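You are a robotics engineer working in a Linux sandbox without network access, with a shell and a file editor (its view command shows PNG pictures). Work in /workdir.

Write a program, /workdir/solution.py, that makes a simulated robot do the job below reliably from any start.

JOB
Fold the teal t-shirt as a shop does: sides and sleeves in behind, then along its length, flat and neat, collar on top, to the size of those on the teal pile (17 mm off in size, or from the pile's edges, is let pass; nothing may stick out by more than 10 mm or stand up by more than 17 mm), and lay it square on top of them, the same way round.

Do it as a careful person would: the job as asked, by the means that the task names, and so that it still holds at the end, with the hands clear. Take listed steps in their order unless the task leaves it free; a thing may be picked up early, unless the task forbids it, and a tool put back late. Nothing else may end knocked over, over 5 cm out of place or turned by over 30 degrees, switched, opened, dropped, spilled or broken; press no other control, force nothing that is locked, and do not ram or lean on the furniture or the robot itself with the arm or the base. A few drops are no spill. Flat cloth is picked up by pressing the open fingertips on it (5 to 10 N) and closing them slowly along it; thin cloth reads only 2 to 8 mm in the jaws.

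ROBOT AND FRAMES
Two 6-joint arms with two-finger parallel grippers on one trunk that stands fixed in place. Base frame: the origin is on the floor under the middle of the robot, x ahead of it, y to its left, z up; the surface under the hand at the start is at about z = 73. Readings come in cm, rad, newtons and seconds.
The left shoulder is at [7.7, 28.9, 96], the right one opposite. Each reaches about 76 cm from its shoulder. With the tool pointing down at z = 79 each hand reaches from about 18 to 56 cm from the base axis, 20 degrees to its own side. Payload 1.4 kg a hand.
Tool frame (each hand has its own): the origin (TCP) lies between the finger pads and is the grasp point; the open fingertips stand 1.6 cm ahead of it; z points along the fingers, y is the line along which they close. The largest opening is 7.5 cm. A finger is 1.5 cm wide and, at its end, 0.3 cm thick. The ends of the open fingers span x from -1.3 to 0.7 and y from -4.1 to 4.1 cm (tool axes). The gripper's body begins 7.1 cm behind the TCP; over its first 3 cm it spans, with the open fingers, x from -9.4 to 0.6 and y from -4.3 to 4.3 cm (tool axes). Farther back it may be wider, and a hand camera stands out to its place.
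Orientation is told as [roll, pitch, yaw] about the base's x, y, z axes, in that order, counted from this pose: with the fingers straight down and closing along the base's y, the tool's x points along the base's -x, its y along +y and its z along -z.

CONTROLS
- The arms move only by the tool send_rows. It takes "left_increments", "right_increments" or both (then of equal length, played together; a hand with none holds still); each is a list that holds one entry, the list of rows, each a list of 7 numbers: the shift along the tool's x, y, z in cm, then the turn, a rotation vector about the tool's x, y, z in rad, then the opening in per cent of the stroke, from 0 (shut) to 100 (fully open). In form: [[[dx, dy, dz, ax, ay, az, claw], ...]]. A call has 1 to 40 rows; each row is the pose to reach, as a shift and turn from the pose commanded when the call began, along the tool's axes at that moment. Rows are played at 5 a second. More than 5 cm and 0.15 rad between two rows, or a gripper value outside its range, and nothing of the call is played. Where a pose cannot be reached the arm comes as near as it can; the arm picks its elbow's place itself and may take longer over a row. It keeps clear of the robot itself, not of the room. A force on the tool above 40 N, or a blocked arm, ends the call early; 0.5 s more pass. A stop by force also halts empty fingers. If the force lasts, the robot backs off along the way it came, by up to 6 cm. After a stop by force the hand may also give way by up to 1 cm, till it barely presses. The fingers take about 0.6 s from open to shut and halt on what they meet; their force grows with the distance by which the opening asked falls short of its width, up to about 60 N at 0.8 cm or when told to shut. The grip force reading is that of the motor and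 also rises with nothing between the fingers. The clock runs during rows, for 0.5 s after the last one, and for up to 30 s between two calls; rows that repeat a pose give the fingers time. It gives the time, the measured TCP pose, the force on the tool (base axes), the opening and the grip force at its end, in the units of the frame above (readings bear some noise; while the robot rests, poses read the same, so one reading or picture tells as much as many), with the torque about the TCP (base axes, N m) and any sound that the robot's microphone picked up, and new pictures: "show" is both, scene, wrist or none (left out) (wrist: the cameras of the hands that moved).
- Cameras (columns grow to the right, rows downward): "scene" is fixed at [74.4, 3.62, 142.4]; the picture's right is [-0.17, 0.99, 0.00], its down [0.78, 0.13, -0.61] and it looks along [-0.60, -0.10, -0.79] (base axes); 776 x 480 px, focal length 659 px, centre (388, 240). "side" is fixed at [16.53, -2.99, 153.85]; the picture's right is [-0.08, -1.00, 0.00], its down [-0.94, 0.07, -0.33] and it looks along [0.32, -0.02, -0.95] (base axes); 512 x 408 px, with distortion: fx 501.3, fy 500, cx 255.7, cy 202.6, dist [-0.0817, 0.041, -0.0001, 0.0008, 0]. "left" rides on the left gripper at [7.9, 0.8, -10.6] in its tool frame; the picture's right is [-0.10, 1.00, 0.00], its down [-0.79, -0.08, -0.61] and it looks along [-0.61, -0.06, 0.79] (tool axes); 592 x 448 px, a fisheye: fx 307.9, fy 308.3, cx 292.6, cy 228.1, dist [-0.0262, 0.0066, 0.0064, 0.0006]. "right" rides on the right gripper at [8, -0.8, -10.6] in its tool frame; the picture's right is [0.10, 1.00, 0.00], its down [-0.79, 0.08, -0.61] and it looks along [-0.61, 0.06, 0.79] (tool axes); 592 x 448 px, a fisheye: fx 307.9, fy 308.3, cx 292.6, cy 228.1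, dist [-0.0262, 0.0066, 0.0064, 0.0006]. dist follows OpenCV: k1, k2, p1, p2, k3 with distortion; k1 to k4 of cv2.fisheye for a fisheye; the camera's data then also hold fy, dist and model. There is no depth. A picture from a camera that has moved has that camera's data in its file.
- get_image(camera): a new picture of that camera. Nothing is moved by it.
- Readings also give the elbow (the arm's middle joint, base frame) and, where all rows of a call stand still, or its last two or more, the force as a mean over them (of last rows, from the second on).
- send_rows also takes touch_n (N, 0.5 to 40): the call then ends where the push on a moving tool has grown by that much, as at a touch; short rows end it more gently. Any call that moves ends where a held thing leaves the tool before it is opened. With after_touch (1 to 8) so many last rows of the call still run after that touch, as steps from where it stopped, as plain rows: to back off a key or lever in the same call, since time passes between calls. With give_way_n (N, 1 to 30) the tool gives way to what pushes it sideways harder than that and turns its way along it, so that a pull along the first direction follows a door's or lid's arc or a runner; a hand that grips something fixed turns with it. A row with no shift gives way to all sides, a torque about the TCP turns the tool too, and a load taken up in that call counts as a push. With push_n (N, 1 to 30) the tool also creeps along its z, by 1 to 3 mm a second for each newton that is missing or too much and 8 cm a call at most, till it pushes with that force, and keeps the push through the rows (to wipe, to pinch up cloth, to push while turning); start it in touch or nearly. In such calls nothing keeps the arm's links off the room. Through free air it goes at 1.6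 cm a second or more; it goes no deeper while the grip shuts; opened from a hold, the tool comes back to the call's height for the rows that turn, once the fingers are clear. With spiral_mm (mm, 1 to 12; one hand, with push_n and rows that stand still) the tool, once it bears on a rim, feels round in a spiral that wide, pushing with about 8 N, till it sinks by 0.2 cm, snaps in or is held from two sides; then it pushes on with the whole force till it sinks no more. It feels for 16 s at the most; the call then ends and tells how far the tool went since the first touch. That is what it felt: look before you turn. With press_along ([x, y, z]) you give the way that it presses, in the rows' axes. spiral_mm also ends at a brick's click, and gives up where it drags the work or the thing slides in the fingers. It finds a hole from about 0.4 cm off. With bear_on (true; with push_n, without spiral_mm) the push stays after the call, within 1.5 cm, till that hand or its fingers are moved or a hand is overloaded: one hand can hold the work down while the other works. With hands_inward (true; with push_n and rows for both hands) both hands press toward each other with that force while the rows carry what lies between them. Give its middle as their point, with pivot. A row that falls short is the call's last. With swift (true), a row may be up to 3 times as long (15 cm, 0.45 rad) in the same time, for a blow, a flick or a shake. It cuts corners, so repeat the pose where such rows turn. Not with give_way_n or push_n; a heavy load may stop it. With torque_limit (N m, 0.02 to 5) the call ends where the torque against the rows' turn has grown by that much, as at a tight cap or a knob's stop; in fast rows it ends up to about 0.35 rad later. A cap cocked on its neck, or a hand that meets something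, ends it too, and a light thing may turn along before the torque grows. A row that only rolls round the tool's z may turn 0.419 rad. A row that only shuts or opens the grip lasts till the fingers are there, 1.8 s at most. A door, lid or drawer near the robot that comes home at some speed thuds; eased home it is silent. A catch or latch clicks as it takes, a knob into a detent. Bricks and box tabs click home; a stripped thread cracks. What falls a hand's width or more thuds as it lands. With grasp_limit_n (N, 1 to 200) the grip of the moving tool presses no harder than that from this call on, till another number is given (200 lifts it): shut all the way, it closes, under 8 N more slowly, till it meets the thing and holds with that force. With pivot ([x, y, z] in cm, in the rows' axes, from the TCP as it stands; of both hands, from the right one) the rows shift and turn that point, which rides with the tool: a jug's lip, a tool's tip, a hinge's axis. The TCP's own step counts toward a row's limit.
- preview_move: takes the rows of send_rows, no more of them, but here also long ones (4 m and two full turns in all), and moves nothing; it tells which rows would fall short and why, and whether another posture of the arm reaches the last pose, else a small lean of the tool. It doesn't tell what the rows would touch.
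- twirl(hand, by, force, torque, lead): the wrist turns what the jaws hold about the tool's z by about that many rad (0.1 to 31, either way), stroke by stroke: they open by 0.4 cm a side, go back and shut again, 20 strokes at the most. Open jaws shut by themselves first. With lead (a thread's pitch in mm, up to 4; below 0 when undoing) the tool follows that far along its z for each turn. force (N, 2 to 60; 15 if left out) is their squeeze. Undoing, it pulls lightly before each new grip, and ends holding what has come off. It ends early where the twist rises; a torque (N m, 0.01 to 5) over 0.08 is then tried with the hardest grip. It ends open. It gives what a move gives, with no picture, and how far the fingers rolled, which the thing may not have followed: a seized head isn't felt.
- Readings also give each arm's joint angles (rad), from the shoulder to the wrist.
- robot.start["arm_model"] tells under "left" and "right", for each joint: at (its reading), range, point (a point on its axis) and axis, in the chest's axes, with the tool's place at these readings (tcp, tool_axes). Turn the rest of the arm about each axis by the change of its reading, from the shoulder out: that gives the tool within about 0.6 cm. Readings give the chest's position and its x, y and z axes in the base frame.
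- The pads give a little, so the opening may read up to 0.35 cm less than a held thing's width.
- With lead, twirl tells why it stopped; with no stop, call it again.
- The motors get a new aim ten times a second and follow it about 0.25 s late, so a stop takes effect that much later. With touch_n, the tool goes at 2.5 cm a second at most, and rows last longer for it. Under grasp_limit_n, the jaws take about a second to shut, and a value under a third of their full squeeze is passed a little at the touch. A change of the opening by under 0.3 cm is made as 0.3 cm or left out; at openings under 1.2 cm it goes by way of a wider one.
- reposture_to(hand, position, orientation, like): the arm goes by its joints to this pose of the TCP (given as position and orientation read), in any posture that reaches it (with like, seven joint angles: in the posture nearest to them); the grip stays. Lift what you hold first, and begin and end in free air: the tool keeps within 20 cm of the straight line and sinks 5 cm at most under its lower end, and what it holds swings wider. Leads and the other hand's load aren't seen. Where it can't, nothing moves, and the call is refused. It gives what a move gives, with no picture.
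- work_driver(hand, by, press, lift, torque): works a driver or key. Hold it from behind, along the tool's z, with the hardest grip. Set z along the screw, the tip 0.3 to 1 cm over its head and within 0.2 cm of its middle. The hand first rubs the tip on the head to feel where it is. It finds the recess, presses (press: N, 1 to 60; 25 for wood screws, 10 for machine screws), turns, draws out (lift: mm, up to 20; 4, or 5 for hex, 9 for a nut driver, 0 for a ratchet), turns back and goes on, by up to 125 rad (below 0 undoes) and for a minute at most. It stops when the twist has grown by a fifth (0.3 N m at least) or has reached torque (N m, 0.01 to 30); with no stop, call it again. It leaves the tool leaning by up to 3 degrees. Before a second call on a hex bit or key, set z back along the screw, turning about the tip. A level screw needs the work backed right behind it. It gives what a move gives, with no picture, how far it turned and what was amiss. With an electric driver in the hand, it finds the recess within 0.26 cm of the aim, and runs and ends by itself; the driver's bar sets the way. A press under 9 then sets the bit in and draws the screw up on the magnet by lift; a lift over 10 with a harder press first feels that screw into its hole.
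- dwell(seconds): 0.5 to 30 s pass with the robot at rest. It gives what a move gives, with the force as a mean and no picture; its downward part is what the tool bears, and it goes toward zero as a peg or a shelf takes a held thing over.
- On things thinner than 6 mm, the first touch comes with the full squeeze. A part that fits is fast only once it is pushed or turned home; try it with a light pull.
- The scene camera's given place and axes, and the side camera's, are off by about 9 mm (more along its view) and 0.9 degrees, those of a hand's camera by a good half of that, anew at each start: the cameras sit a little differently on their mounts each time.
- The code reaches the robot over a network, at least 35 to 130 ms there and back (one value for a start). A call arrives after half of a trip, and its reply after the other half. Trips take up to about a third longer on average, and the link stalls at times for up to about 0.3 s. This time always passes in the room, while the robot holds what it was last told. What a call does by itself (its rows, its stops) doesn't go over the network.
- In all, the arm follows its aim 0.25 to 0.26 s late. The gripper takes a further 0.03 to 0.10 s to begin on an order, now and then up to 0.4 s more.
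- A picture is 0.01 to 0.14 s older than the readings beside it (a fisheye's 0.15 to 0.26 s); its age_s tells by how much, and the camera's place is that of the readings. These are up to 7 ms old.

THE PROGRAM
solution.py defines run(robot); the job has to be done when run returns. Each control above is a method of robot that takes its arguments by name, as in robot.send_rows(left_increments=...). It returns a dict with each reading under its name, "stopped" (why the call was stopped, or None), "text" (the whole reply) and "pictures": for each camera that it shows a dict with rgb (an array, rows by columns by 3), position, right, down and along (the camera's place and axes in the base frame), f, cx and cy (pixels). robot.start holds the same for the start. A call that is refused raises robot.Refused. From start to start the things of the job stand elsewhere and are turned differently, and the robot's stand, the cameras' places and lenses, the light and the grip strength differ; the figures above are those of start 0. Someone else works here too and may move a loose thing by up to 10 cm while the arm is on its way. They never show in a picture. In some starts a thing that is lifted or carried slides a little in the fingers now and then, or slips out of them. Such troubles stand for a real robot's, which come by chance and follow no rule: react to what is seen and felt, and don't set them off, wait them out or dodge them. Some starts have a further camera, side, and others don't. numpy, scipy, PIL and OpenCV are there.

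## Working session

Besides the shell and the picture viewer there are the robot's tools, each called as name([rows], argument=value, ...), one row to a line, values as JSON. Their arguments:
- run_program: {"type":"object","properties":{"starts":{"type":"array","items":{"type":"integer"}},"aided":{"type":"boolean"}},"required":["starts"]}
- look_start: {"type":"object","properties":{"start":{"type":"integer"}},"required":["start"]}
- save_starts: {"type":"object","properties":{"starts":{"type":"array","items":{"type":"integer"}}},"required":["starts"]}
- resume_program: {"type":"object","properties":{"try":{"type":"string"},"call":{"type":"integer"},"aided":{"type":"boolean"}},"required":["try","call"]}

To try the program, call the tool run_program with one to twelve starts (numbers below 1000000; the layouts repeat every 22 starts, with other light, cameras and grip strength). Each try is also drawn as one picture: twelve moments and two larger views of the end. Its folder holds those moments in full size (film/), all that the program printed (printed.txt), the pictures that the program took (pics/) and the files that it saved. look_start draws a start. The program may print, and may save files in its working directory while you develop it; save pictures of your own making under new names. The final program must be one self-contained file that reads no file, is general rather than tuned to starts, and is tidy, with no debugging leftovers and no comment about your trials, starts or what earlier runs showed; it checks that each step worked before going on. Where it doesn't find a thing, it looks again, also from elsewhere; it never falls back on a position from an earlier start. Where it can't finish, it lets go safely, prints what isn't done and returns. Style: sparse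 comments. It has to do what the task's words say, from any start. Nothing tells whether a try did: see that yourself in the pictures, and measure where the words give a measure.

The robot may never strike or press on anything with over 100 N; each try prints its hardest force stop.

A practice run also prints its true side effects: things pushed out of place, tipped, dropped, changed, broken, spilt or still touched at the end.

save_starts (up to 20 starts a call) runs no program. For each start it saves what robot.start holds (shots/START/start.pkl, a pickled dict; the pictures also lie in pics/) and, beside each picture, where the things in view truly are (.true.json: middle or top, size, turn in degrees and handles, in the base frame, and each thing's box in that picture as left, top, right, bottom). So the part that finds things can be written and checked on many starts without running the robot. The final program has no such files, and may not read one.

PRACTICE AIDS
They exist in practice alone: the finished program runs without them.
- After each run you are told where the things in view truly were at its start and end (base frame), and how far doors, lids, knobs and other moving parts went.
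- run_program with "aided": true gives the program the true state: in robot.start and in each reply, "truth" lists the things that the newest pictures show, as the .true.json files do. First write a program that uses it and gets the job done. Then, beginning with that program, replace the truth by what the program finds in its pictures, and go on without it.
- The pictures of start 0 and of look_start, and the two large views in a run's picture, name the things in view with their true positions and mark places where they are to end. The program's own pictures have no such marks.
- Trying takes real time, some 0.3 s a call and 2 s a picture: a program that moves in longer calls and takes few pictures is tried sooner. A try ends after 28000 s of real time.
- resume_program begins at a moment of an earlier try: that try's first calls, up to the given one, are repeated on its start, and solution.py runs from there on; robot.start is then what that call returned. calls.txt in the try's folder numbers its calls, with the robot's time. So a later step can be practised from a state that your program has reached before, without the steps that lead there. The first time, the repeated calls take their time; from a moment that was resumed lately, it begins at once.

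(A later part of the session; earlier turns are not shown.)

```bash
cd /workdir; cat src/a_head.py; cat src/c_job.py
```

```text
"""Fold the teal t-shirt as a shop does and lay it on the teal pile. Lengths in cm, forces in N."""
import re
from collections import namedtuple
from contextlib import suppress

import cv2
import numpy as np
from scipy.interpolate import PchipInterpolator
from scipy.ndimage import binary_dilation, map_coordinates
from scipy.optimize import least_squares, nnls

rad = np.radians
HANDS = ('left', 'right')
SIGN = {'left': 1, 'right': -1}
OTHER = {'left': 'right', 'right': 'left'}
UP = np.array([0., 0., 1.])
TABLE = 73.0

DOWN = np.diag([-1., 1., -1.])
TIP = np.array([0.35, 0., 1.6])
CAMERA_END = np.array([8.9, 0., -13.8])
STAND_CORNER, STAND_MARGIN = np.array([16.2, 45., 85.9]), 2.5
STROKE = 7.5
HELD = 0.12
JOINTS = [0, 1, 3, 4, 5, 6]
FRICTION = rad([0.4, 1.5, 1.0, 1.15, 0.6, 0.9])
SAG = rad([0., -0.25, 0., 0., 0., 0.])
STIFFNESS = np.array([8000., 8000., 8000., 1000., 1000., 1000.])

# The shirt's own axes: u from the middle of the hem to the collar, v to the left.
NECK, MIDDLE, GYRATION = 43.4, 21.5, 15.5
HALF_WIDTH, HALF_LENGTH, PILE_HEIGHT = 9.45, 11.45, 4.2
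CREASE, CENTRE, PACKET_HEIGHT, PACKET_GYRATION = 22.1, 33.55, 3., 8.
# Half outlines; each corner is u, v, how far each of these may be off, and the radius of the edge.
COLLAR = [(43.65, 6.9, .2, .2, .25), (45., 5.3, .2, .2, .25), (43.75, 2.8, .2, .2, .25), (NECK, 0., .2, .2, .25)]
OPEN = [(0., 0., .25, .1, .25), (0., 8.3, .25, .1, .25), (0., 16.65, .25, .5, .25), (8.8, 16.65, .1, .4, .25),
        (17.6, 16.65, .1, .3, .25), (26.4, 16.62, .2, .2, .25), (24.55, 20.3, .4, .4, .25),
        (34.15, 26.1, .4, .4, .25), (37.6, 20.3, .3, .2, .25), (40., 15.9, .2, .2, .25),
        (41.1, 13.4, .2, .2, .25)] + COLLAR
TUCKED = [(0., 0., .4, .1, .3), (0., HALF_WIDTH, .7, 1., .7), (10.5, HALF_WIDTH, .1, 1., .9),
          (21., HALF_WIDTH, .1, 1., .9), (32., HALF_WIDTH, .1, 1., .9), (42.5, HALF_WIDTH, .6, 1., .6)] + COLLAR
DOUBLED = [(CREASE, 0., 1.5, .1, 1.8), (CREASE, HALF_WIDTH, 1.5, 1., 1.5), (32., HALF_WIDTH, .1, 1., 1.3),
           (42.5, HALF_WIDTH, .6, 1., 1.2)] + COLLAR
STAGES = {'flat': (OPEN, OPEN), 'half': (TUCKED, OPEN), 'strip': (TUCKED, TUCKED), 'packet': (DOUBLED, DOUBLED)}
# The print on a folded shirt, from the middle of that shirt.
DOTS = np.array([(u, v) for u in (-0.9, -4.3, -7.8) for v in (5.3, 1.85, -1.6, -5.15)])
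DOT_DEPTHS = np.tile([0.35, 0.8, 0.85, 0.55], 3)
DOT_RADIUS = 1.4


class Setback(Exception):
    """A step did not work; the hands have to come clear and look again."""


class Impasse(Exception):
    """The job cannot be finished."""


def mat(v):
    return cv2.Rodrigues(np.asarray(v, float))[0]


def vec(R):
    return cv2.Rodrigues(np.ascontiguousarray(R))[0].ravel()


def unit(v):
    return np.asarray(v, float) / np.linalg.norm(v)


def level(v):
    return unit(np.asarray(v) * [1, 1, 0])


def blend(A, B, k):
    return A @ mat(vec(A.T @ B) * np.clip(k, 0, 1))


def tool(yaw=0., lean=(0., 0.)):
    """Fingers down, turned by yaw, with the wrist tipped toward the level vector lean (rad)."""
    return mat([-lean[1], lean[0], 0]) @ mat(yaw * UP) @ DOWN


def clearance(R, gap):
    """How far the lowest corner of the fingertips lies under the point between them."""
    return -min((R @ [x, y, 0])[2] for x in (-0.5, 1.0) for y in (-gap / 2 - 0.1, gap / 2 + 0.1))


def curve(way, count):
    """Even steps along a smooth curve; the first two columns of way measure its length."""
    way = np.array(way, float)
    s = np.r_[0, np.cumsum(np.linalg.norm(np.diff(way[:, :2], axis=0), axis=1))]
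    return PchipInterpolator(s, way)(np.linspace(0, s[-1], count + 1)[1:])


def pulls(spots, ways, gyration):
    """How sliding cloth shifts and turns (times its gyration) when spots off its middle are pulled in these ways."""
    return np.array([[np.cos(a), np.sin(a), (u * np.sin(a) - v * np.cos(a)) / gyration]
                     for u, v in spots for a in rad(ways)]).T


class Frame:
    """Level axes u and v; calling it gives a point in the base frame."""

    def __init__(self, origin, yaw):
        self.o, self.yaw = np.array(origin, float), yaw
        self.u = np.array([np.cos(yaw), np.sin(yaw), 0.])
        self.v = np.cross(UP, self.u)

    def __call__(self, u, v, z=0.):
        return self.o + np.multiply.outer(u, self.u) + np.multiply.outer(v, self.v) + np.multiply.outer(z, UP)

    def local(self, points):
        return (points - self.o) @ np.c_[self.u, self.v]

    def at(self, u, v, z=0., turn=0.):
        return Frame(self(u, v, z), self.yaw + turn)

    def tool(self, ahead=0., left=0., turn=0.):
        return tool(self.yaw + rad(turn), rad(ahead) * self.u + rad(left) * self.v)

    def rolled(self, ahead, left):
        return mat(-rad(left) * self.u) @ self.tool(ahead)

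    def slid(self, twist):
        yaw = self.yaw + twist[2] / GYRATION
        middle = self(MIDDLE, 0) + mat((self.yaw + yaw) / 2 * UP) @ [twist[0], twist[1], 0]
        return Frame(Frame(middle, yaw)(-MIDDLE, 0), yaw)

    def twist_to(self, other):
        shift = (other(MIDDLE, 0) - self(MIDDLE, 0)) @ mat((self.yaw + other.yaw) / 2 * UP)
        return np.r_[shift[:2], GYRATION * (other.yaw - self.yaw)]


Step = namedtuple('Step', 'tip R gap push', defaults=(None, None, None, 0.))


class Arm:
    """An arm's kinematics and camera, with what is known of the errors of its readings."""

    def __init__(self, hand, start):
        model, chest = start['arm_model'][hand], np.array(start['chest position'])
        self.at = np.array(model['at'])[JOINTS]
        self.low, self.high = np.array(model['range'])[JOINTS].T
        self.points = np.array(model['point'])[JOINTS] + chest
        self.axes = np.array([unit(a) for a in np.array(model['axis'])[JOINTS]])
        self.R0 = mat(vec(np.array(model['tool_axes']).T @ DOWN)) @ DOWN
        self.tip0 = np.array(model['tcp']) + chest + self.R0 @ TIP
        self.q, self.aim, self.gap = self.at.copy(), self.at.copy(), start[hand + '_width']
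        self.shift, self.twist = np.zeros(3), np.zeros(6)
        self.lag, self.load = np.zeros(6), np.zeros(6)
        self.goal = Step(*self.pose(), self.gap)
        picture = start['pictures'][hand]
        self.lens = self.R0.T @ (picture['position'] - self.tip0)
        self.lens_axes = self.R0.T @ np.c_[picture['right'], picture['down'], picture['along']]
        self.align_camera(picture)

    def chain(self, q):
        R, t, points, axes = np.eye(3), np.zeros(3), [], []
        for point, axis, angle in zip(self.points, self.axes, q - self.at):
            points.append(R @ point + t)
            axes.append(R @ axis)
            turn = mat(axis * angle)
            t, R = t + R @ (point - turn @ point), R @ turn
        return R @ self.tip0 + t, R @ self.R0, np.array(points), np.array(axes)

    def pose(self):
        return self.chain(self.q)[0] + self.shift, self.chain(self.q + self.twist)[1]

    def solve(self, tip, R, q):
        """The joint angles nearest to a pose, and what is left of the error."""
        low, high = self.low + 0.04, self.high - 0.04
        low[2] = 0.4
        for _ in range(60):
            now, _, points, axes = self.chain(q)
            J = np.vstack([np.cross(axes, now - points).T, 3 * axes.T])
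            error = np.r_[tip - now - self.shift, 3 * vec(R @ self.chain(q + self.twist)[1].T)]
            step = J.T @ np.linalg.solve(J @ J.T + 0.3 * np.eye(6), error)
            stuck = ((q <= low) & (step < 0)) | ((q >= high) & (step > 0))
            if stuck.any():
                J = J * ~stuck
                step = J.T @ np.linalg.solve(J @ J.T + 0.3 * np.eye(6), error)
            if np.abs(step).max() < 1e-4:
                break
            q = np.clip(q + step * min(1, 0.3 / np.abs(step).max()), low, high)
        return q, np.linalg.norm(error)

    def joints(self, step, q):
        """The joint angles for a step, moved ahead as far as the camera needs to clear the robot's stand."""
        q = self.solve(step.tip, step.R, q)[0]
        tip, R = self.chain(q)[:2]
        x, y, z = np.abs(tip + R @ CAMERA_END) - STAND_CORNER
        ahead = np.sqrt(STAND_MARGIN ** 2 - max(z, 0) ** 2) - x if y < 0 and z < STAND_MARGIN else 0
        return self.solve(step.tip + [ahead, 0, 0], step.R, q)[0] if ahead > 0 else q

    def outward(self, tip):
        return level(tip - self.points[0])

    def reaches(self, tip, R, spare):
        return self.solve(tip + spare * self.outward(tip), R, self.at)[1] < 0.01

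    def least(self, tip, posture, least=0, most=45, spare=1.5):
        """The first angle from least to most for whose posture the arm reaches tip."""
        return next((t for t in range(least, most, 3) if self.reaches(tip, posture(t), spare)), most)

    def leaning(self, tip, posture, *limits, **spare):
        return posture(self.least(tip, posture, *limits, **spare))

    def align_camera(self, picture):
        """Correct the camera's place on the hand by where it sees the open fingertips."""
        tips = np.array([[0.35, y, 0] for y in (-self.gap / 2 - 0.17, self.gap / 2 + 0.17)])

        def expected(d):
            return pixels(picture, (tips - self.lens - d[:3]) @ mat(d[3:]) @ self.lens_axes)

        seen = [fingertip(picture['rgb'], near, side) for near, side in zip(expected(np.zeros(6)), (1, -1))]
        if all(s is not None for s in seen):
            d = least_squares(lambda d: np.r_[(expected(d) - seen).ravel() / 0.7, d[:3] / 0.3, d[3:] / 0.005],
                              np.zeros(6)).x
            self.lens, self.lens_axes = self.lens + d[:3], mat(d[3:]) @ self.lens_axes

    def adopt(self, view):
        """Take over the hand's pose as a fit has found it; the height stays as the joints read it."""
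        tip = self.chain(view.q)[0]
        ray = view.R @ view.lens
        k = (tip[2] - view.tip[2]) * ray[2] / (ray[2] ** 2 + 25)
        twist = np.zeros(6)
        for _ in range(4):
            _, R, _, axes = self.chain(view.q + twist)
            twist[3:] += np.linalg.solve(axes[3:].T, vec(view.R @ R.T))
        self.errors = (view.tip + k * ray - tip) * [1, 1, 0], twist, view.lens * (1 - k)

    @property
    def errors(self):
        return self.shift, self.twist, self.lens

    @errors.setter
    def errors(self, errors):
        self.shift, self.twist, self.lens = errors
        self.goal = Step(*self.pose(), self.goal.gap)

    def line(self, way, stride=3., turn=0.11):
        """Even steps from the present goal through the steps of way, whose empty fields stay as they are."""
        last, path = self.goal, []
        for step in way:
            step = Step(*(old if new is None else new for old, new in zip(last, step)))
            move, spin = step.tip - last.tip, vec(last.R.T @ step.R)
            count = int(max(1, np.ceil(max(np.linalg.norm(move) / stride, np.linalg.norm(spin) / turn,
                                           abs(step.gap - last.gap) / 1.875, (step.push - last.push) / 1.8))))
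            path += [Step(last.tip + k * move, last.R @ mat(k * spin), last.gap + k * (step.gap - last.gap),
                          last.push + k * (step.push - last.push)) for k in np.arange(1, count + 1) / count]
            last = step
        return path

    def rows(self, path):
        """Rows for send_rows that lead the soft joints by their friction, their sag and the push asked for."""
        tip0, R0 = self.chain(self.aim)[:2]
        if self.goal.push > 0:
            q = self.joints(self.goal, self.q)
        else:
            q = self.q
            self.lag = np.clip(self.aim - q - SAG - self.load, -1.3 * FRICTION, 1.3 * FRICTION)
        rows = []
        for step in path:
            before, q = q, self.joints(step, q)
            way = np.sign(q - before)
            lag = way * np.maximum(FRICTION, self.lag * way)
            self.lag = self.lag + (lag - self.lag) * (1 - np.exp(-np.abs(q - before) / rad(0.25)))
            tip, _, points, axes = self.chain(q)
            self.load = -step.push * np.cross(axes, tip - points)[:, 2] / STIFFNESS
            self.aim = np.clip(q + SAG + self.lag + self.load, self.low + 0.01, self.high - 0.01)
            tip, R = self.chain(self.aim)[:2]
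            opening = np.clip(100 * step.gap / STROKE, 0, 100)
            rows.append(np.r_[R0.T @ (tip - R @ TIP - tip0 + R0 @ TIP), vec(R0.T @ R), opening])
        self.goal = path[-1]
        return np.array(rows)

    def back(self, distance):
        return Step(self.goal.tip - distance * self.goal.R[:, 2])

    def halt(self):
        self.aim, self.load = self.q.copy(), np.zeros(6)
        self.goal = Step(*self.pose(), self.goal.gap)

    def settle(self):
        """In free air, tell from the joints where their aim lies."""
        self.aim = self.q + SAG + self.lag


def is_swift(rows):
    rows = np.vstack([np.zeros(7), rows])
    return any(np.linalg.norm(b[:3] - a[:3]) > 4.95 or np.linalg.norm(vec(mat(a[3:6]).T @ mat(b[3:6]))) > 0.148
               for a, b in zip(rows, rows[1:]))


class Hands:
    def __init__(self, robot):
        self.robot = robot
        self.arms = {h: Arm(h, robot.start) for h in HANDS}

    def __getitem__(self, hand):
        return self.arms[hand]

    def send(self, paths, options):
        rows = {h: self[h].rows(path) for h, path in paths.items()}
        if any(is_swift(r) for r in rows.values()):
            options = dict(options, swift=True)
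        try:
            reply = self.robot.send_rows(**{h + '_increments': [r.tolist()] for h, r in rows.items()}, **options)
        except self.robot.Refused as refusal:
            reply = {**self.robot.dwell(seconds=0.5), 'stopped': str(refusal)}
        for h, arm in self.arms.items():
            arm.q, arm.gap = np.array(reply[h + '_joint angles'])[JOINTS], reply[h + '_width']
        return reply

    def play(self, paths, look=False, holding=(), burst=20, **options):
        """Play the hands' paths together, burst rows a call at most; with look, return their views at the end."""
        count = max(map(len, paths.values()))
        paths = {h: path + path[-1:] * (count - len(path)) for h, path in paths.items()}
        done, burst = 0, int(np.ceil(count / np.ceil(count / burst)))
        while done < count:
            if look and count - done <= burst:
                options['show'] = 'wrist'
            reply = self.send({h: path[done:done + burst] for h, path in paths.items()}, options)
            stop = reply['stopped'] or ('out of reach' in reply['text'] and 'a pose was out of reach')
            if stop:
                for h in paths:
                    self[h].halt()
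                if 'left the tool' not in stop:
                    raise Setback(stop)
            if any(self[h].gap < HELD for h in holding):
                raise Setback('the cloth is not in the fingers')
            row = re.search(r'row (\d+)', stop) if stop else None
            done += burst if not stop else max(1, int(row.group(1)) - 1) if row else 1
        if look:
            return [View(reply['pictures'][h], self[h]) for h in paths]
< truncated lines 337-548 >
...reach."""
        S = shirt.axis(0, 42)
        way = S(42.5, 0)[0] - SHOULDER_REACH
        A = S.at(NEAREST + way - S.o[0], 0)
        aside = np.clip(S(42.5, 0)[1] - A.o[1], -way / 2, way / 2)
        self.slide(A, Frame(A.o + [-way, aside, 0], A.yaw - aside / 30), push=4, depth=0.3)

    def fold_length(self, shirt):
        """Lift the shoulders, draw the strip away from the robot and lay the collar down beyond the hem."""
        gap, first, last, lean, top = 4.6, 47, 128, 36, 16.5
        S = shirt.axis(0, 42)

        def across(h, turn):
            return np.sin(rad(turn)) * S.u + SIGN[h] * np.cos(rad(turn)) * S.v

        def posture(h, turn, lean, tilt, back=0.):
            tipped = mat(-rad(back) * S.v) @ mat(rad(tilt) * np.cross(UP, across(h, turn)))
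            return tipped @ S.tool(0, 0, -SIGN[h] * turn) @ mat([0, -rad(lean), 0])

        def jaws(h):
            corner = np.array([42.5, SIGN[h] * HALF_WIDTH])
            return shirt.frame(*corner + shirt.near(*corner)) - (gap / 2 - 0.8) * across(h, first)

        R = {h: posture(h, first, lean, 5) for h in HANDS}
        above = {h: jaws(h) - 2 * self.hands[h].outward(jaws(h)) + 6.5 * UP for h in HANDS}
        self.aim(shirt, self.hands.go({h: [Step(above[h] - 4 * S.u + 4 * UP, R[h], gap), Step(above[h])]
                                       for h in HANDS}, 4, rest=2, look=True))
        self.hands.go({h: [Step(jaws(h) + 3.5 * UP)] for h in HANDS})
        self.pinch({h: (jaws(h), -across(h, first), R[h]) for h in HANDS}, gap, 7, 0.2)

        S = shirt.axis(0, 42)
        grips = {h: S.local(self.hands[h].goal.tip) for h in HANDS}
        begin, uneven = (grips['left'][0] + grips['right'][0]) / 2, (grips['left'][0] - grips['right'][0]) / 2
        hem = 32.5 - S.o[0]
        end, crease, far = hem - 2, hem + 19.5, hem + 35.8

        def path(h, uneven):
            """The hand that holds more cloth keeps that much ahead along the strip, so that it hangs straight."""
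            v, ahead = grips[h][1], SIGN[h] * uneven
            wide = v + 0.6 * SIGN[h]
            keys = [(begin, 1.8, v, 0, first, lean, 5, 0), ((begin + far) / 2, 6, v, 35, first + 15, 32, 0, 24),
                    (far, 11, wide, 55, 80, 35, 0, 44), (far - 2.5, top - 1, wide, 70, 90, 32, 0, 44),
                    (crease, top, wide, 90, 90, 30, 0, 12),
                    ((crease + end) / 2 - 1, 11.7, wide, 130, (90 + last) / 2, 30, 0, 3),
                    (end, 2.4, wide, 180, last, lean, 0, 8)]
            return [Step(S(u + ahead * np.cos(rad(slope)), v, z + ahead * np.sin(rad(slope))), posture(h, *angles), 0.)
                    for u, z, v, slope, *angles in curve(keys, 28)]

        views = self.hands.play({h: path(h, uneven)[:16] + path(h, uneven)[15:16] for h in HANDS},
                                look=True, holding=HANDS)
        shirt.frame = Frame(shirt.frame.o + (hem - shirt.end(S, 0)) * S.u, shirt.frame.yaw)
        shirt.used = (shirt.mix @ shirt.nominal)[:, 0] < 15
        shirt.fit(views, (40, 25, 12, 6, 3), (0.3, 1.2))
        off = np.zeros(3)
        if min(view.agreement for view in views) > 0.5:
            lower = shirt.axis(0, 15)
            off = np.clip(lower(shirt.end(lower, 0), 0) - S(hem, 0), -3.5, 3.5)
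        self.hands.play({h: [step._replace(tip=step.tip + min(1, i / 6) * off)
                             for i, step in enumerate(path(h, uneven - 0.2 * off @ S.v)[16:], 1)] for h in HANDS},
                        holding=HANDS)
        ends = {h: self.hands[h].goal.tip - 4 * across(h, last) for h in HANDS}
        self.hands.go({h: [Step(gap=1.8), Step(), Step(ends[h] + 0.3 * UP),
                           Step(ends[h] + SIGN[h] * S.v + 1.5 * S.u + 4 * UP)] for h in HANDS}, 1.2)

    def hover(self, P, spots):
        """What the left hand sees when it points at spots of a frame, each from its distance."""
        arm, views = self.hands['left'], []
        for u, v, distance in spots:
            for lean in range(-12, 60, 3):
                R = P.tool(-lean)
                tip = P(u, v) - distance * R[:, 2]
                if arm.reaches(tip, R, 1.5):
                    break
            views += self.hands.go({'left': [Step(tip, R, 0.)]}, 4, 0.14, rest=4, look=True, grasp_limit_n=200)
        return views

    def survey(self):
        """Measure the pile, and the left hand's errors over it."""
        arm = self.hands['left']
        views = self.hover(self.pile, (OVERVIEW, (-5, -8, 13), (-3, 5, 5)))
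        frame = find_print(views[0], self.pile, 13, 45)
        dots = frame and Print(frame).fit(views, (12, 8, 4, 2), (0.3, 2.))
        if not dots or min(view.agreement for view in views) < 0.3:
            raise Setback('the pile is not where it was')
        arm.adopt(views[0])
        self.overview_errors = arm.errors
        arm.adopt(views[-1])
        self.pile, self.pile_errors = dots.frame, arm.errors
        self.hands.go({'left': [arm.back(8)]}, 4)

    def beside(self):
        """Where the folded shirt waits for the tow: off the pile's far right corner, within reach."""
        places = [self.pile.at(u, -27.3, -PILE_HEIGHT, rad(-25)) for u in range(10, 2, -1)]
        return next((B for B in places if self.hands['left'].reaches(B.o, B.tool(-30), 2)), places[-1])

    def bring_beside(self, packet):
        """Slide the folded shirt to its place beside the pile; on the way it is turned round."""
        A, B = packet.middle(), self.beside()
        A = Frame(A.o, B.yaw + (A.yaw - B.yaw + 1.5 * np.pi) % (2 * np.pi) - 1.5 * np.pi)
        via, turn = (DETOUR, 35) if abs(A.yaw - B.yaw) > 1 else ([B(-4, -3)], 0)
        self.slide(A.at(-1.5, 0), B.at(-1.5, 0), via, turn, 4.5)
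        self.towed = False
        self.survey()

    def look_beside(self):
        """The folded shirt, if the left hand sees it clearly on the table beside the pile."""
        arm = self.hands['left']
        for _ in range(2):
            arm.errors = self.pile_errors
            views = self.hover(self.beside(), (OVERVIEW, (-7, 6, 8)))
            packet = find_shirt(views, self.pile, ['packet'])
            if packet and packet.fit(views, (30, 15, 8, 4, 3), (0.3, 1.)) and views[0].agreement > 0.5:
                arm.adopt(views[-1])
                return packet

    def scoop(self, pin, side, lean):
        """One finger pins the folded shirt at the frame pin while the other heaps its edge up from one side."""
        def step(opening, z=0.1, push=0.):
            tilt = np.arcsin(0.5 / max(opening, 2.))
            R = pin.rolled(-lean, side * np.degrees(tilt))
            return Step(pin(0, side * opening / 2 * np.cos(tilt), clearance(R, opening) + z), R, opening, push)

        gap = BITE + 1
        self.hands.go({'left': [step(gap, 8), step(gap, 4)]}, 4, 0.14)
        self.hands.go({'left': [step(gap, 1.2), step(gap), step(gap, push=6)]}, 0.7, grasp_limit_n=GRIP)
        path = [step(opening, push=6) for opening in np.linspace(gap, 1.4, 9)[1:]]
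        self.hands.play({'left': path + path[-1:] + [step(1., push=6)._replace(gap=0.)] * 3}, burst=6,
                        grasp_limit_n=GRIP)
        self.hands.go({'left': [step(1., 1.7)._replace(gap=0.)]}, 1., holding=['left'])

    def corner(self, packet, side):
        """Where to pin an end of the crease, at which both halves join, with the jaws along the diagonal."""
        return Frame(packet.frame(*packet.corners[side]), packet.middle().yaw + side * np.pi / 4).at(0, -side * BITE)

    def draw(self, pin, side, keys):
        """Take a corner along keys: u, v and z on the pile, and the hand's turn and roll in degrees."""
        arm, P = self.hands['left'], self.pile

        def step(u, v, z, turn, roll, lean):
            return Step(P(u, v, z), P.at(0, 0, 0, rad(side * 45 + turn)).rolled(-lean, side * roll), 0.)

        lean = max(arm.least(P(*key[:3]), lambda t: step(*key, t).R, -6, 36, 3) for key in keys)
        self.scoop(pin, side, lean)
        arm.errors, self.towed = self.pile_errors, True
        count = 4 + int(0.75 * np.linalg.norm(np.diff(keys, axis=0)[:, :2], axis=1).sum())
        self.hands.play({'left': [step(*key, lean) for key in curve(keys, count)]}, holding=['left'])
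        # The jaws open away from the inner finger, which then strokes the heaped edge flat.
        tip = arm.goal.tip + 1.5 * unit(side * P.v - P.u)
        self.hands.go({'left': [Step(tip, gap=4.), Step(), Step(tip + 2.5 * side * P.v + 0.7 * UP),
                                Step(tip + 2.5 * side * P.v + 6 * UP)]}, 1.2)

    def tow(self, packet):
        """Draw the folded shirt onto the pile. It trails like a cart, so the way curves till it has swung square."""
        P, S, pin = self.pile, packet.middle(), self.corner(packet, 1)
        u, v = S.local(pin(0, 0.5)) + TOW_LEAD
        self.draw(pin, 1, [(*P.local(pin.o), 2.5 - PILE_HEIGHT, np.degrees(S.yaw - P.yaw), 14),
                           (7, -9, 4, -41, 18), (5, v - 6.7, 6, -37, 18), (0, v - 2, 5.5, -22, 18),
                           (u + 3.5, v - 0.5, 3.4, -8, 6), (u, v, 1.7, 0, 0)])

    def look_on_pile(self):
        """The outline of the shirt on the pile; its print shows that it lies face up and the right way round."""
        arm = self.hands['left']
        for spot in (OVERVIEW, (-4, -4, 22)):
            arm.errors = self.overview_errors
            view, = self.hover(self.pile, [spot])
            arm.errors = self.pile_errors
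            top = find_print(view, self.pile.at(0, 0, PACKET_HEIGHT), 14, 45)
            packet = top and Outline('packet', top.at(-CENTRE, 0, -PACKET_HEIGHT))
            if packet and packet.fit([view], (15, 8, 4, 3), (0.01, 0.03)) and view.agreement > 0.5:
                return packet
        raise Setback('its print and outline are not seen there')

    def tug(self, packet):
        """Pull a shirt that lies off the pile's middle by the end of its crease that helps more, if one does."""
        P, S, plans = self.pile, packet.middle(), []
        want = np.r_[S.local(P.o), PACKET_GYRATION * (P.yaw - S.yaw)]
        for side in (1, -1):
            A = pulls([S.local(self.corner(packet, side).o)], (65 * side, 205 * side), PACKET_GYRATION)
            x, left_over = nnls(A, want)
            plans.append((left_over, side, A @ x))
        left_over, side, twist = min(plans, key=lambda plan: plan[0])
        if np.linalg.norm(want) < SQUARE or left_over > 0.7 * np.linalg.norm(want):
            return False
        pin, T = self.corner(packet, side), S.at(*twist[:2], 0, twist[2] / PACKET_GYRATION)
        start, end = P.local(pin.o), P.local(T(*S.local(pin.o)))
        held, turns = P.local(pin(0, 0.5 * side)), np.degrees([S.yaw - P.yaw, T.yaw - P.yaw])
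        move = end - start + SLACK * unit(end - start)
        self.tugs += 1
        self.draw(pin, side, [(*held, 2.5, turns[0], 14), (*held + move / 2, 3, turns.mean(), 7),
                              (*held + move, 1.7, turns[1], 0)])
        return True

    def pat(self, spots):
        arm, P, gap = self.hands['left'], self.pile, 5.5
        for u, v, turn in spots:
            R = arm.leaning(P(u, v, 8), lambda t: P.tool(-t, 0, turn), -12, 36)
            tip = P(u, v, 1 + clearance(R, gap))
            self.hands.go({'left': [Step(tip + 6 * UP, R, gap)]}, 4, 0.14)
            self.hands.go({'left': [Step(tip), Step(push=2.), Step(push=2.), Step(tip + 6 * UP)]}, 1.2)

    def fold(self):
        """Take the next step of the folding; true once the folded shirt has been sent to the pile."""
        shirt = self.find_shirt()
        if shirt.stage == 'flat':
            off = shirt.frame.o - WORK.o
            if self.drags < 5 and (not -1.1 < off[0] < 2 or abs(off[1]) > 2 or abs(shirt.frame.yaw) > rad(3)):
                self.drags += 1
                self.drag(shirt)
            else:
                self.fold_side(shirt, 'left')
        elif shirt.stage == 'half':
            self.fold_side(shirt, 'right')
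        elif shirt.stage == 'strip' and shirt.frame(42.5, 0)[0] > SHOULDER_REACH + 1.8:
            self.draw_near(shirt)
        elif shirt.stage == 'strip':
            self.fold_length(shirt)
        else:
            self.find_pile()
            self.bring_beside(shirt)
            return True

    def stack(self):
        """Take the next step toward the top of the pile; true once the shirt has left the table."""
        packet = self.look_beside()
        if not packet and self.towed:
            return True
        if packet:
            A, B = packet.middle(), self.beside()
            clear = self.pile.local(packet.frame(*packet.corners.T))[:, 1].max() < -HALF_WIDTH - 2
            if clear and np.linalg.norm(A.o - B.o) < 4 and A.u @ B.u > np.cos(rad(20)):
                self.tow(packet)
                return True
        self.bring_beside(packet or self.find_shirt(['packet']))

    def square(self):
        return self.tugs > 2 or not self.tug(self.look_on_pile())

    def check(self):
        packet = self.look_on_pile()
        corners = self.pile.local(packet.frame(*packet.corners.T))
        off = np.abs(np.r_[-corners.min(0), corners.max(0)] - [HALF_LENGTH, HALF_WIDTH] * 2).max()
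        if off > TOLERANCE + 0.4:
            raise Impasse(f'the shirt lies on the pile, but an edge is {10 * off:.0f} mm off')
        return True

    def let_go(self):
        """Open the hands and lift them clear, one at a time, so that one that is stuck does not keep the other."""
        for h in HANDS:
            arm = self.hands[h]
            aside = np.clip(home(h) - arm.goal.tip, -2, 2) * [1, 1, 0]
            with suppress(Setback):
                self.hands.go({h: [Step(gap=2.5), Step(), Step(arm.goal.tip + aside + 6 * UP)]}, 1.5, rest=1)
                arm.settle()

    def persist(self, step, tries, task):
        """Repeat a step till it returns true; after a setback the hands let go first."""
        setbacks = []
        for _ in range(tries):
            try:
                if step():
                    return
            except Setback as setback:
                setbacks.append(setback)
                self.let_go()
                if len(setbacks) > 3:
                    break
        raise Impasse(f'the shirt is not {task}' + (f' ({setbacks[-1]})' if setbacks else ''))

    def do(self):
        self.find_pile()
        self.persist(self.fold, 14, 'folded')
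        self.persist(self.stack, 6, 'on the pile')
        self.persist(self.square, 6, 'square on the pile')
        self.pat([(-9.3, -4.7, 0), (-9.3, 4.7, 0)])
        self.persist(self.check, 2, 'flat on the pile')


def run(robot):
    job = Job(robot)
    try:
        job.do()
        print('The shirt is folded and lies on the pile.')
    except Exception as trouble:
        job.let_go()
        print('Not done:', trouble if isinstance(trouble, Impasse) else f'the job broke off ({trouble})')
    try:
        job.go_home()
    except Setback as trouble:
        print('The hands are not back home:', trouble)
```

```bash
cd /workdir; sed -n 1,215p src/c_job.py; tail -12 src/a_head.py; diff dev/c_job_036.py src/c_job.py; diff dev/a_head_036.py src/a_head.py
```

```text
WORK = Frame((27.4, 0, TABLE), 0.)
NEAREST, SHOULDER_REACH = 28.6, 61.
SLEEVE_WIDTH, HEM_WIDTH = 8.65, 8.55
DETOUR = np.array([(41., -10., TABLE), (50., -3., TABLE)])
LOOKOUTS = ((35, 22, 26), (40, 16, 24), (31, 29, 27))
OVERVIEW = (-6, 0, 20)
GRIP, SLACK, BITE = 8, 0.7, 4.
TOW_LEAD = (-0.6, 1.05)
TOLERANCE, SQUARE = 1.7, 0.85


def home(hand, lookout=LOOKOUTS[0]):
    return np.multiply(lookout, [1, SIGN[hand], 1]) + TABLE * UP


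class Job:
    def __init__(self, robot):
        self.hands = Hands(robot)
        self.pile = self.home_errors = self.overview_errors = self.pile_errors = None
        self.views = []
        self.drags = self.tugs = 0
        self.towed = False

    def go_home(self, lookout=LOOKOUTS[0]):
        ways = {}
        for h in HANDS:
            arm = self.hands[h]
            if self.home_errors:
                arm.errors = self.home_errors[h]
            tip = arm.goal.tip
            ways[h] = [Step(tip + 4 * UP - 3 * arm.outward(tip))] * int(tip[2] < TABLE + 15)
            ways[h].append(Step(home(h, lookout), tool(0, (-rad(4), 0)), 0.))
        return self.hands.go(ways, 4.5, 0.14, rest=2, look=True, grasp_limit_n=200)

    def find_pile(self):
        arm = self.hands['left']
        for x, y in ((30, 42), (40, 32), (30, 54), (44, 52), (26, 32)):
            tip = np.array([x, y, TABLE + 26])
            R = arm.leaning(tip, lambda t: tool(0, -rad(t) * arm.outward(tip)), 3)
            view, = self.hands.go({'left': [Step(tip, R, 0.)]}, 4.5, rest=2, look=True)
            frame = find_print(view, Frame((45, 45, TABLE + PILE_HEIGHT), 0.), 40, 60)
            if frame:
                Print(frame).fit([view], (8, 4, 2))
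                self.pile = frame
                return
        raise Impasse('the teal pile was not found')

    def find_shirt(self, stages=STAGES):
        """The shirt as both hands see it from home; the first fit also finds the errors of their readings."""
        first = self.home_errors is None
        for lookout in LOOKOUTS:
            self.views = self.go_home(lookout)
            shirt = find_shirt(self.views, self.pile, ['flat'] if first else stages)
            if shirt:
                shirt.fit(self.views, (40, 30, 15, 8, 4, 3), (0.4, 3.) if first else (0.2, 0.7))
                if misfit(shirt, self.views, self.pile) < 40:
                    break
        else:
            raise Setback('it does not lie flat and neat' if shirt else 'it was not found')
        if first:
            for view in self.views:
                view.arm.adopt(view)
                view.moved = np.zeros(6)
            self.home_errors = {h: self.hands[h].errors for h in HANDS}
        return shirt

    def aim(self, shirt, views):
        """Refine the outline and the hands' poses by close views."""
        shirt.fit(self.views + views, (30, 15, 8, 4, 3), (0.3, 1.2))
        if min(view.agreement for view in views) < 0.4:
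            raise Setback('it is not where it was seen')
        for view in views:
            view.arm.adopt(view)

    def drag(self, shirt):
        """Pull the flat shirt toward the work place by whichever edge leads."""
        S = shirt.frame
        low = {v: max(5, (28.2 - S(0, v)[0]) / S.u[0]) for v in (-13.5, 13.5)}
        edges = {'collar': (0, (35, 17), (35, -17), (5, 5)), 'hem': (180, (3, 12), (3, -12), (10, 10)),
                 'right': (-90, (low[-13.5], -13.5), (30, -19), (35, 12)),
                 'left': (90, (30, 19), (low[13.5], 13.5), (12, 35))}
        moves = {name: pulls(np.subtract(spots, (MIDDLE, 0)), (way - 40, way + 40), GYRATION)
                 for name, (way, *spots, _) in edges.items()}
        plans = []
        for names in [(n,) for n in edges] + [(a, b) for a in ('collar', 'hem', 'right') for b in ('right', 'left')
                                              if a != b]:
            A = np.hstack([moves[n] for n in names])
            x, left_over = nnls(np.vstack([A, np.full(A.shape[1], 0.06)]), np.r_[S.twist_to(WORK), 0])
            twist = A[:, :4] @ x[:4]
            if np.linalg.norm(twist) > 0.5:
                plans.append((left_over + 0.7 * len(names), names[0], twist))
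        _, name, twist = min(plans, key=lambda plan: plan[0])
        twist = twist + SLACK * unit(twist)
        T, spots, rolls = S.slid(twist), dict(zip(HANDS, edges[name][1:3])), dict(zip(HANDS, edges[name][3]))
        count = int(max(np.linalg.norm(S(*spot) - T(*spot)) for spot in spots.values()) / 1.3) + 2
        above, slide = {}, {}
        for h, spot in spots.items():
            arm = self.hands[h]
            R0, R1 = (arm.leaning(p, lambda t: tool(0, [0, SIGN[h] * rad(rolls[h]), 0] - rad(t) * arm.outward(p)))
                      for p in (S(*spot), T(*spot)))
            z = clearance(R0, 0.6) + 0.2
            above[h] = [Step(np.array([32, SIGN[h] * 12, TABLE + 12]), R0, 0.6)] * (rolls[h] > 30)
            above[h] += [Step(S(*spot, 7), R0, 0.6), Step(S(*spot, z + 1.8))]
            slide[h] = [Step(S(*spot, z + dz), R0, 0.6) for dz in (1.2, 0.6, 0)]
            taut = 0.3 * unit(T(*spot) - T(*spots[OTHER[h]]))
            for k in np.arange(count + 1) / count:
                R = blend(R0, R1, k)
                slide[h].append(Step(S.slid(k * twist)(*spot, clearance(R, 0.6) + 0.2) + k * taut, R, 0.6, 3))
        self.hands.go(above, 4)
        self.hands.play(slide)

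    def pinch(self, spots, gap, push, depth=0.):
        """Press the open fingertips on the cloth, close them along it and lift a little.

        spots gives for each hand the middle of the jaws, the direction into the cloth and the hand's posture.
        Returns how much higher than expected each hand has met the cloth.
        """
        def at(h, opening, inward, z=0.):
            middle, into, R = spots[h]
            return middle + inward * gap / 2 * into + (clearance(R, opening) + depth + z) * UP

        self.hands.go({h: [Step(at(h, gap, 0, 1.2), spots[h][2]), Step(at(h, gap, 0)), Step(push=push)]
                       for h in spots}, 0.6, grasp_limit_n=GRIP)
        higher = {h: max(0., self.hands[h].pose()[0][2] - self.hands[h].goal.tip[2]) for h in spots}
        ks = np.linspace(0, 1, int(gap / 0.5) + 1)[1:]
        self.hands.play({h: [Step(at(h, gap * (1 - k), 0, higher[h] / 2), spots[h][2], gap * (1 - k), push)
                             for k in ks] for h in spots}, burst=3, grasp_limit_n=GRIP)
        self.hands.go({h: [Step(at(h, 0, 0.6, 0.6 + higher[h])), Step(at(h, 0, 1, 1.2 + higher[h]))]
                       for h in spots}, 1.5, holding=spots)
        return higher

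    def fold_side(self, shirt, own):
        """One hand takes the cuff, the other the corner of the hem, and both lay the side over the back."""
        other, g, gap = OTHER[own], SIGN[own], 4.5
        nominal = {own: np.array([32.3, g * 24.7]), other: np.array([3., g * 16.65])}

        def jaws(h):
            return shirt.frame(*nominal[h] + shirt.near(*nominal[h]) + [0, g * (0.7 - gap / 2)])

        S = shirt.frame
        R = {own: self.hands[own].leaning(jaws(own), lambda t: S.tool(-t, g), 18),
             other: self.hands[other].leaning(jaws(other), lambda t: S.tool(0, g, -8 * g) @ mat([0, -rad(t), 0]),
                                              0, 15, 1)}
        self.aim(shirt, self.hands.go({
            own: [Step(jaws(own) + 6 * UP, R[own], gap), Step(jaws(own) + 2.7 * UP)],
            other: [Step(S(5, -g * 6, 14), S.tool(0, -g * 20), gap),
                    Step(jaws(other) - 3 * g * S.v + 5 * UP, S.tool(0, -g * 15)),
                    Step(jaws(other) + 2.7 * UP, R[other])]}, 4, rest=2, look=True))
        S = shirt.frame
        higher = self.pinch({h: (jaws(h), -g * S.v, R[h]) for h in HANDS}, gap, 7)
        paths = {}
        for h, (u, v) in nominal.items():
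            width = SLEEVE_WIDTH if h == own else HEM_WIDTH
            if shirt.stage == 'half':
                width += np.clip(0.8 * (width - shirt.edge(u + 4, 1)), -0.5, 1. if h == own else 0.3)
            begin = g * S.local(self.hands[h].goal.tip)[1]
            end = 2 * width - (g * v + 0.7 - gap) + (2.1 if h == own else 1.3)
            radius = (begin - end) / 2
            if h == own:
                R1 = self.hands[h].leaning(S(u, g * end, 2), lambda t: S.tool(
                    -min(t, 36), g * max(0, t - 36) + g * min(t, 36) * 0.3, -g * 12), 0, 66, 2.5)
                height, land, turned = 0.55 * radius, 1.8 if shirt.stage == 'flat' else 2.3, 2.6
            else:
                R1, height, land, turned = S.tool(0, -g * 45), 2.5, 1.8, 1.3
            paths[h] = [Step(S(u, g * (end + radius * (1 + np.cos(a))),
                               higher[h] + 1.3 + (land - 1.3) * a / np.pi + height * np.sin(a)),
                             blend(R[h], R1, a / turned), 0.) for a in np.pi * np.arange(1, 17) / 16]
        try:
            self.hands.play(paths, holding=HANDS)
        except Setback:
            lost = min(range(16), key=lambda i: np.linalg.norm(paths[own][i].tip - self.hands[own].goal.tip))
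            self.hands.play({h: path[lost::-1] for h, path in paths.items()})
            raise
        self.hands.go({h: [Step(gap=1.6), Step(), Step(path[-1].tip - 2.5 * g * S.v + 0.8 * UP),
                           Step(path[-1].tip - 3 * g * S.v + 3 * UP - 2 * (h == own) * S.u)]
                       for h, path in paths.items()}, 1.5)

    def slide(self, A, B, via=(), turn=0., push=5, depth=0.6):
        """The left hand presses its open fingers on the cloth at the frame A and takes it to B.

        Cloth that slides turns without wrinkling, so the turn is spread over the way.
        """
        arm, gap = self.hands['left'], 7.4
        way = [A.o, *via, B.o]
        way[-1] = B.o + SLACK * unit(B.o - way[-2])
        length = np.linalg.norm(np.diff(way, axis=0), axis=1).sum()
        points = [A.o, *curve(way, int(length / 1.3) + 2)]
        frames = [Frame(point, A.yaw + min(1, k) * (B.yaw - A.yaw) + rad(turn))
                  for point, k in zip(points, np.linspace(0, 1.15, len(points)))]

        def posture(F, lean):
            return F.tool(-lean * F.u @ arm.outward(F.o))

        needed = {i: arm.least(frames[i].o, lambda t: posture(frames[i], t), 0, 36, 2)
                  for i in range(len(frames) - 1, -1, -3)}
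        postures = [posture(F, max(lean - 1.5 * abs(i - j) for j, lean in needed.items()))
                    for i, F in enumerate(frames)]
        path = [Step(F(0, 0, depth + clearance(R, gap)), R, gap, push) for F, R in zip(frames, postures)]
        tip, R = path[0][:2]
        self.hands.go({'left': [Step(tip + 10 * UP, R, gap), Step(tip + 4 * UP)],
                       'right': [Step(np.array([30, -36, TABLE + 22]))]}, 4)
        self.hands.play({'left': arm.line([Step(tip), path[0]], 0.8) + path[1:] + path[-1:]})
        self.hands.go({'left': [arm.back(7)]}, 2)

    def draw_near(self, shirt):
        """Pull the strip toward the robot till its shoulders are in easy reach."""
        S = shirt.axis(0, 42)
        way = S(42.5, 0)[0] - SHOULDER_REACH
        A = S.at(NEAREST + way - S.o[0], 0)
        aside = np.clip(S(42.5, 0)[1] - A.o[1], -way / 2, way / 2)
        self.slide(A, Frame(A.o + [-way, aside, 0], A.yaw - aside / 30), push=4, depth=0.3)

    def fold_length(self, shirt):
        """Lift the shoulders, draw the strip away from the robot and lay the collar down beyond the hem."""
        gap, first, last, lean, top = 4.6, 47, 128, 36, 16.5
            if any(self[h].gap < HELD for h in holding):
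                raise Setback('the cloth is not in the fingers')
            row = re.search(r'row (\d+)', stop) if stop else None
            done += burst if not stop else max(1, int(row.group(1)) - 1) if row else 1
        if look:
            return [View(reply['pictures'][h], self[h]) for h in paths]

    def go(self, ways, stride=3., turn=0.11, rest=0, **options):
        paths = {h: self[h].line(way, stride, turn) for h, way in ways.items()}
        return self.play({h: path + path[-1:] * rest for h, path in paths.items()}, **options)


3c3
< SLEEVE_WIDTH, HEM_WIDTH = 8.9, 8.55
---
> SLEEVE_WIDTH, HEM_WIDTH = 8.65, 8.55
4a5
> LOOKOUTS = ((35, 22, 26), (40, 16, 24), (31, 29, 27))
7c8
< TOW_LEAD, BULGE = (-0.6, 1.05), 0.3
---
> TOW_LEAD = (-0.6, 1.05)
11,12c12,13
< def home(hand):
<     return np.array([35, SIGN[hand] * 22, TABLE + 26])
---
> def home(hand, lookout=LOOKOUTS[0]):
>     return np.multiply(lookout, [1, SIGN[hand], 1]) + TABLE * UP
23c24
<     def go_home(self):
---
>     def go_home(self, lookout=LOOKOUTS[0]):
31c32
<             ways[h].append(Step(home(h), tool(0, (-rad(4), 0)), 0.))
---
>             ways[h].append(Step(home(h, lookout), tool(0, (-rad(4), 0)), 0.))
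49d49
<         self.views = self.go_home()
51,56c51,59
<         shirt = find_shirt(self.views, self.pile, ['flat'] if first else stages)
<         if not shirt:
<             raise Setback('the shirt was not found')
<         shirt.fit(self.views, (40, 30, 15, 8, 4, 3), (0.4, 3.) if first else (0.2, 0.7))
<         if misfit(shirt, self.views, self.pile) > 40:
<             raise Setback('the shirt does not lie flat and neat')
---
>         for lookout in LOOKOUTS:
>             self.views = self.go_home(lookout)
>             shirt = find_shirt(self.views, self.pile, ['flat'] if first else stages)
>             if shirt:
>                 shirt.fit(self.views, (40, 30, 15, 8, 4, 3), (0.4, 3.) if first else (0.2, 0.7))
>                 if misfit(shirt, self.views, self.pile) < 40:
>                     break
>         else:
>             raise Setback('it does not lie flat and neat' if shirt else 'it was not found')
67,68c70,71
<         if min(view.agreement for view in views) < 0.5:
<             raise Setback('the shirt is not where it was')
---
>         if min(view.agreement for view in views) < 0.4:
>             raise Setback('it is not where it was seen')
212c215
<         gap, first, last, top = 4.6, 45, 130, 16.5
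---
>         gap, first, last, lean, top = 4.6, 47, 128, 36, 16.5
226,227c229
<         lean = {h: self.hands[h].least(jaws(h), lambda t: posture(h, first, t, 5), 33, 36) for h in HANDS}
<         R = {h: posture(h, first, lean[h], 5) for h in HANDS}
---
>         R = {h: posture(h, first, lean, 5) for h in HANDS}
244c246
<             keys = [(begin, 1.8, v, 0, first, lean[h], 5, 0), ((begin + far) / 2, 6, v, 35, first + 15, 32, 0, 24),
---
>             keys = [(begin, 1.8, v, 0, first, lean, 5, 0), ((begin + far) / 2, 6, v, 35, first + 15, 32, 0, 24),
248c250
<                     (end, 2.4, wide, 180, last, 34, 0, 8)]
---
>                     (end, 2.4, wide, 180, last, lean, 0, 8)]
360,361c362,363
<                            (7 + 0.7 * BULGE, -9, 4, -41, 18), (5 + 0.7 * BULGE, v - 6.7 + 0.7 * BULGE, 6, -37, 18), (0.3 * BULGE, v - 2 + 0.7 * BULGE, 5.5, -22, 18),
<                            (u + 3.5, v - 0.5 + 0.25 * BULGE, 3.4, -8, 6), (u, v, 1.7, 0, 0)])
---
>                            (7, -9, 4, -41, 18), (5, v - 6.7, 6, -37, 18), (0, v - 2, 5.5, -22, 18),
>                            (u + 3.5, v - 0.5, 3.4, -8, 6), (u, v, 1.7, 0, 0)])
366,373c368,376
<         arm.errors = self.overview_errors
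<         view, = self.hover(self.pile, [OVERVIEW])
<         arm.errors = self.pile_errors
<         top = find_print(view, self.pile.at(0, 0, PACKET_HEIGHT), 14, 45)
<         packet = top and Outline('packet', top.at(-CENTRE, 0, -PACKET_HEIGHT)).fit([view], (15, 8, 4, 3), (0.01, 0.03))
<         if not packet or view.agreement < 0.5:
<             raise Setback('the shirt does not lie flat on the pile')
<         return packet
---
>         for spot in (OVERVIEW, (-4, -4, 22)):
>             arm.errors = self.overview_errors
>             view, = self.hover(self.pile, [spot])
>             arm.errors = self.pile_errors
>             top = find_print(view, self.pile.at(0, 0, PACKET_HEIGHT), 14, 45)
>             packet = top and Outline('packet', top.at(-CENTRE, 0, -PACKET_HEIGHT))
>             if packet and packet.fit([view], (15, 8, 4, 3), (0.01, 0.03)) and view.agreement > 0.5:
>                 return packet
>         raise Setback('its print and outline are not seen there')
397,398c400,401
<         for u, v in spots:
<             R = arm.leaning(P(u, v, 8), lambda t: P.tool(-t), -12, 36)
---
>         for u, v, turn in spots:
>             R = arm.leaning(P(u, v, 8), lambda t: P.tool(-t, 0, turn), -12, 36)
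476c479
<         self.pat([(-9.3, 4.7), (-9.3, -4.7)])
---
>         self.pat([(-9.3, -4.7, 0), (-9.3, 4.7, 0)])
485,486c488,490
<     except (Impasse, Setback) as trouble:
<         print('Not done:', trouble)
---
>     except Exception as trouble:
>         job.let_go()
>         print('Not done:', trouble if isinstance(trouble, Impasse) else f'the job broke off ({trouble})')
40d39
< SHOULDER = [(32., HALF_WIDTH, .1, 1., .9), (42.5, HALF_WIDTH, .6, 1., .6)] + COLLAR
42,43c41,43
<           (21., HALF_WIDTH, .1, 1., .9)] + SHOULDER
< DOUBLED = [(CREASE, 0., 1.5, .1, 1.8), (CREASE, HALF_WIDTH, 1.5, 1., 1.5)] + SHOULDER
---
>           (21., HALF_WIDTH, .1, 1., .9), (32., HALF_WIDTH, .1, 1., .9), (42.5, HALF_WIDTH, .6, 1., .6)] + COLLAR
> DOUBLED = [(CREASE, 0., 1.5, .1, 1.8), (CREASE, HALF_WIDTH, 1.5, 1., 1.5), (32., HALF_WIDTH, .1, 1., 1.3),
>            (42.5, HALF_WIDTH, .6, 1., 1.2)] + COLLAR
```

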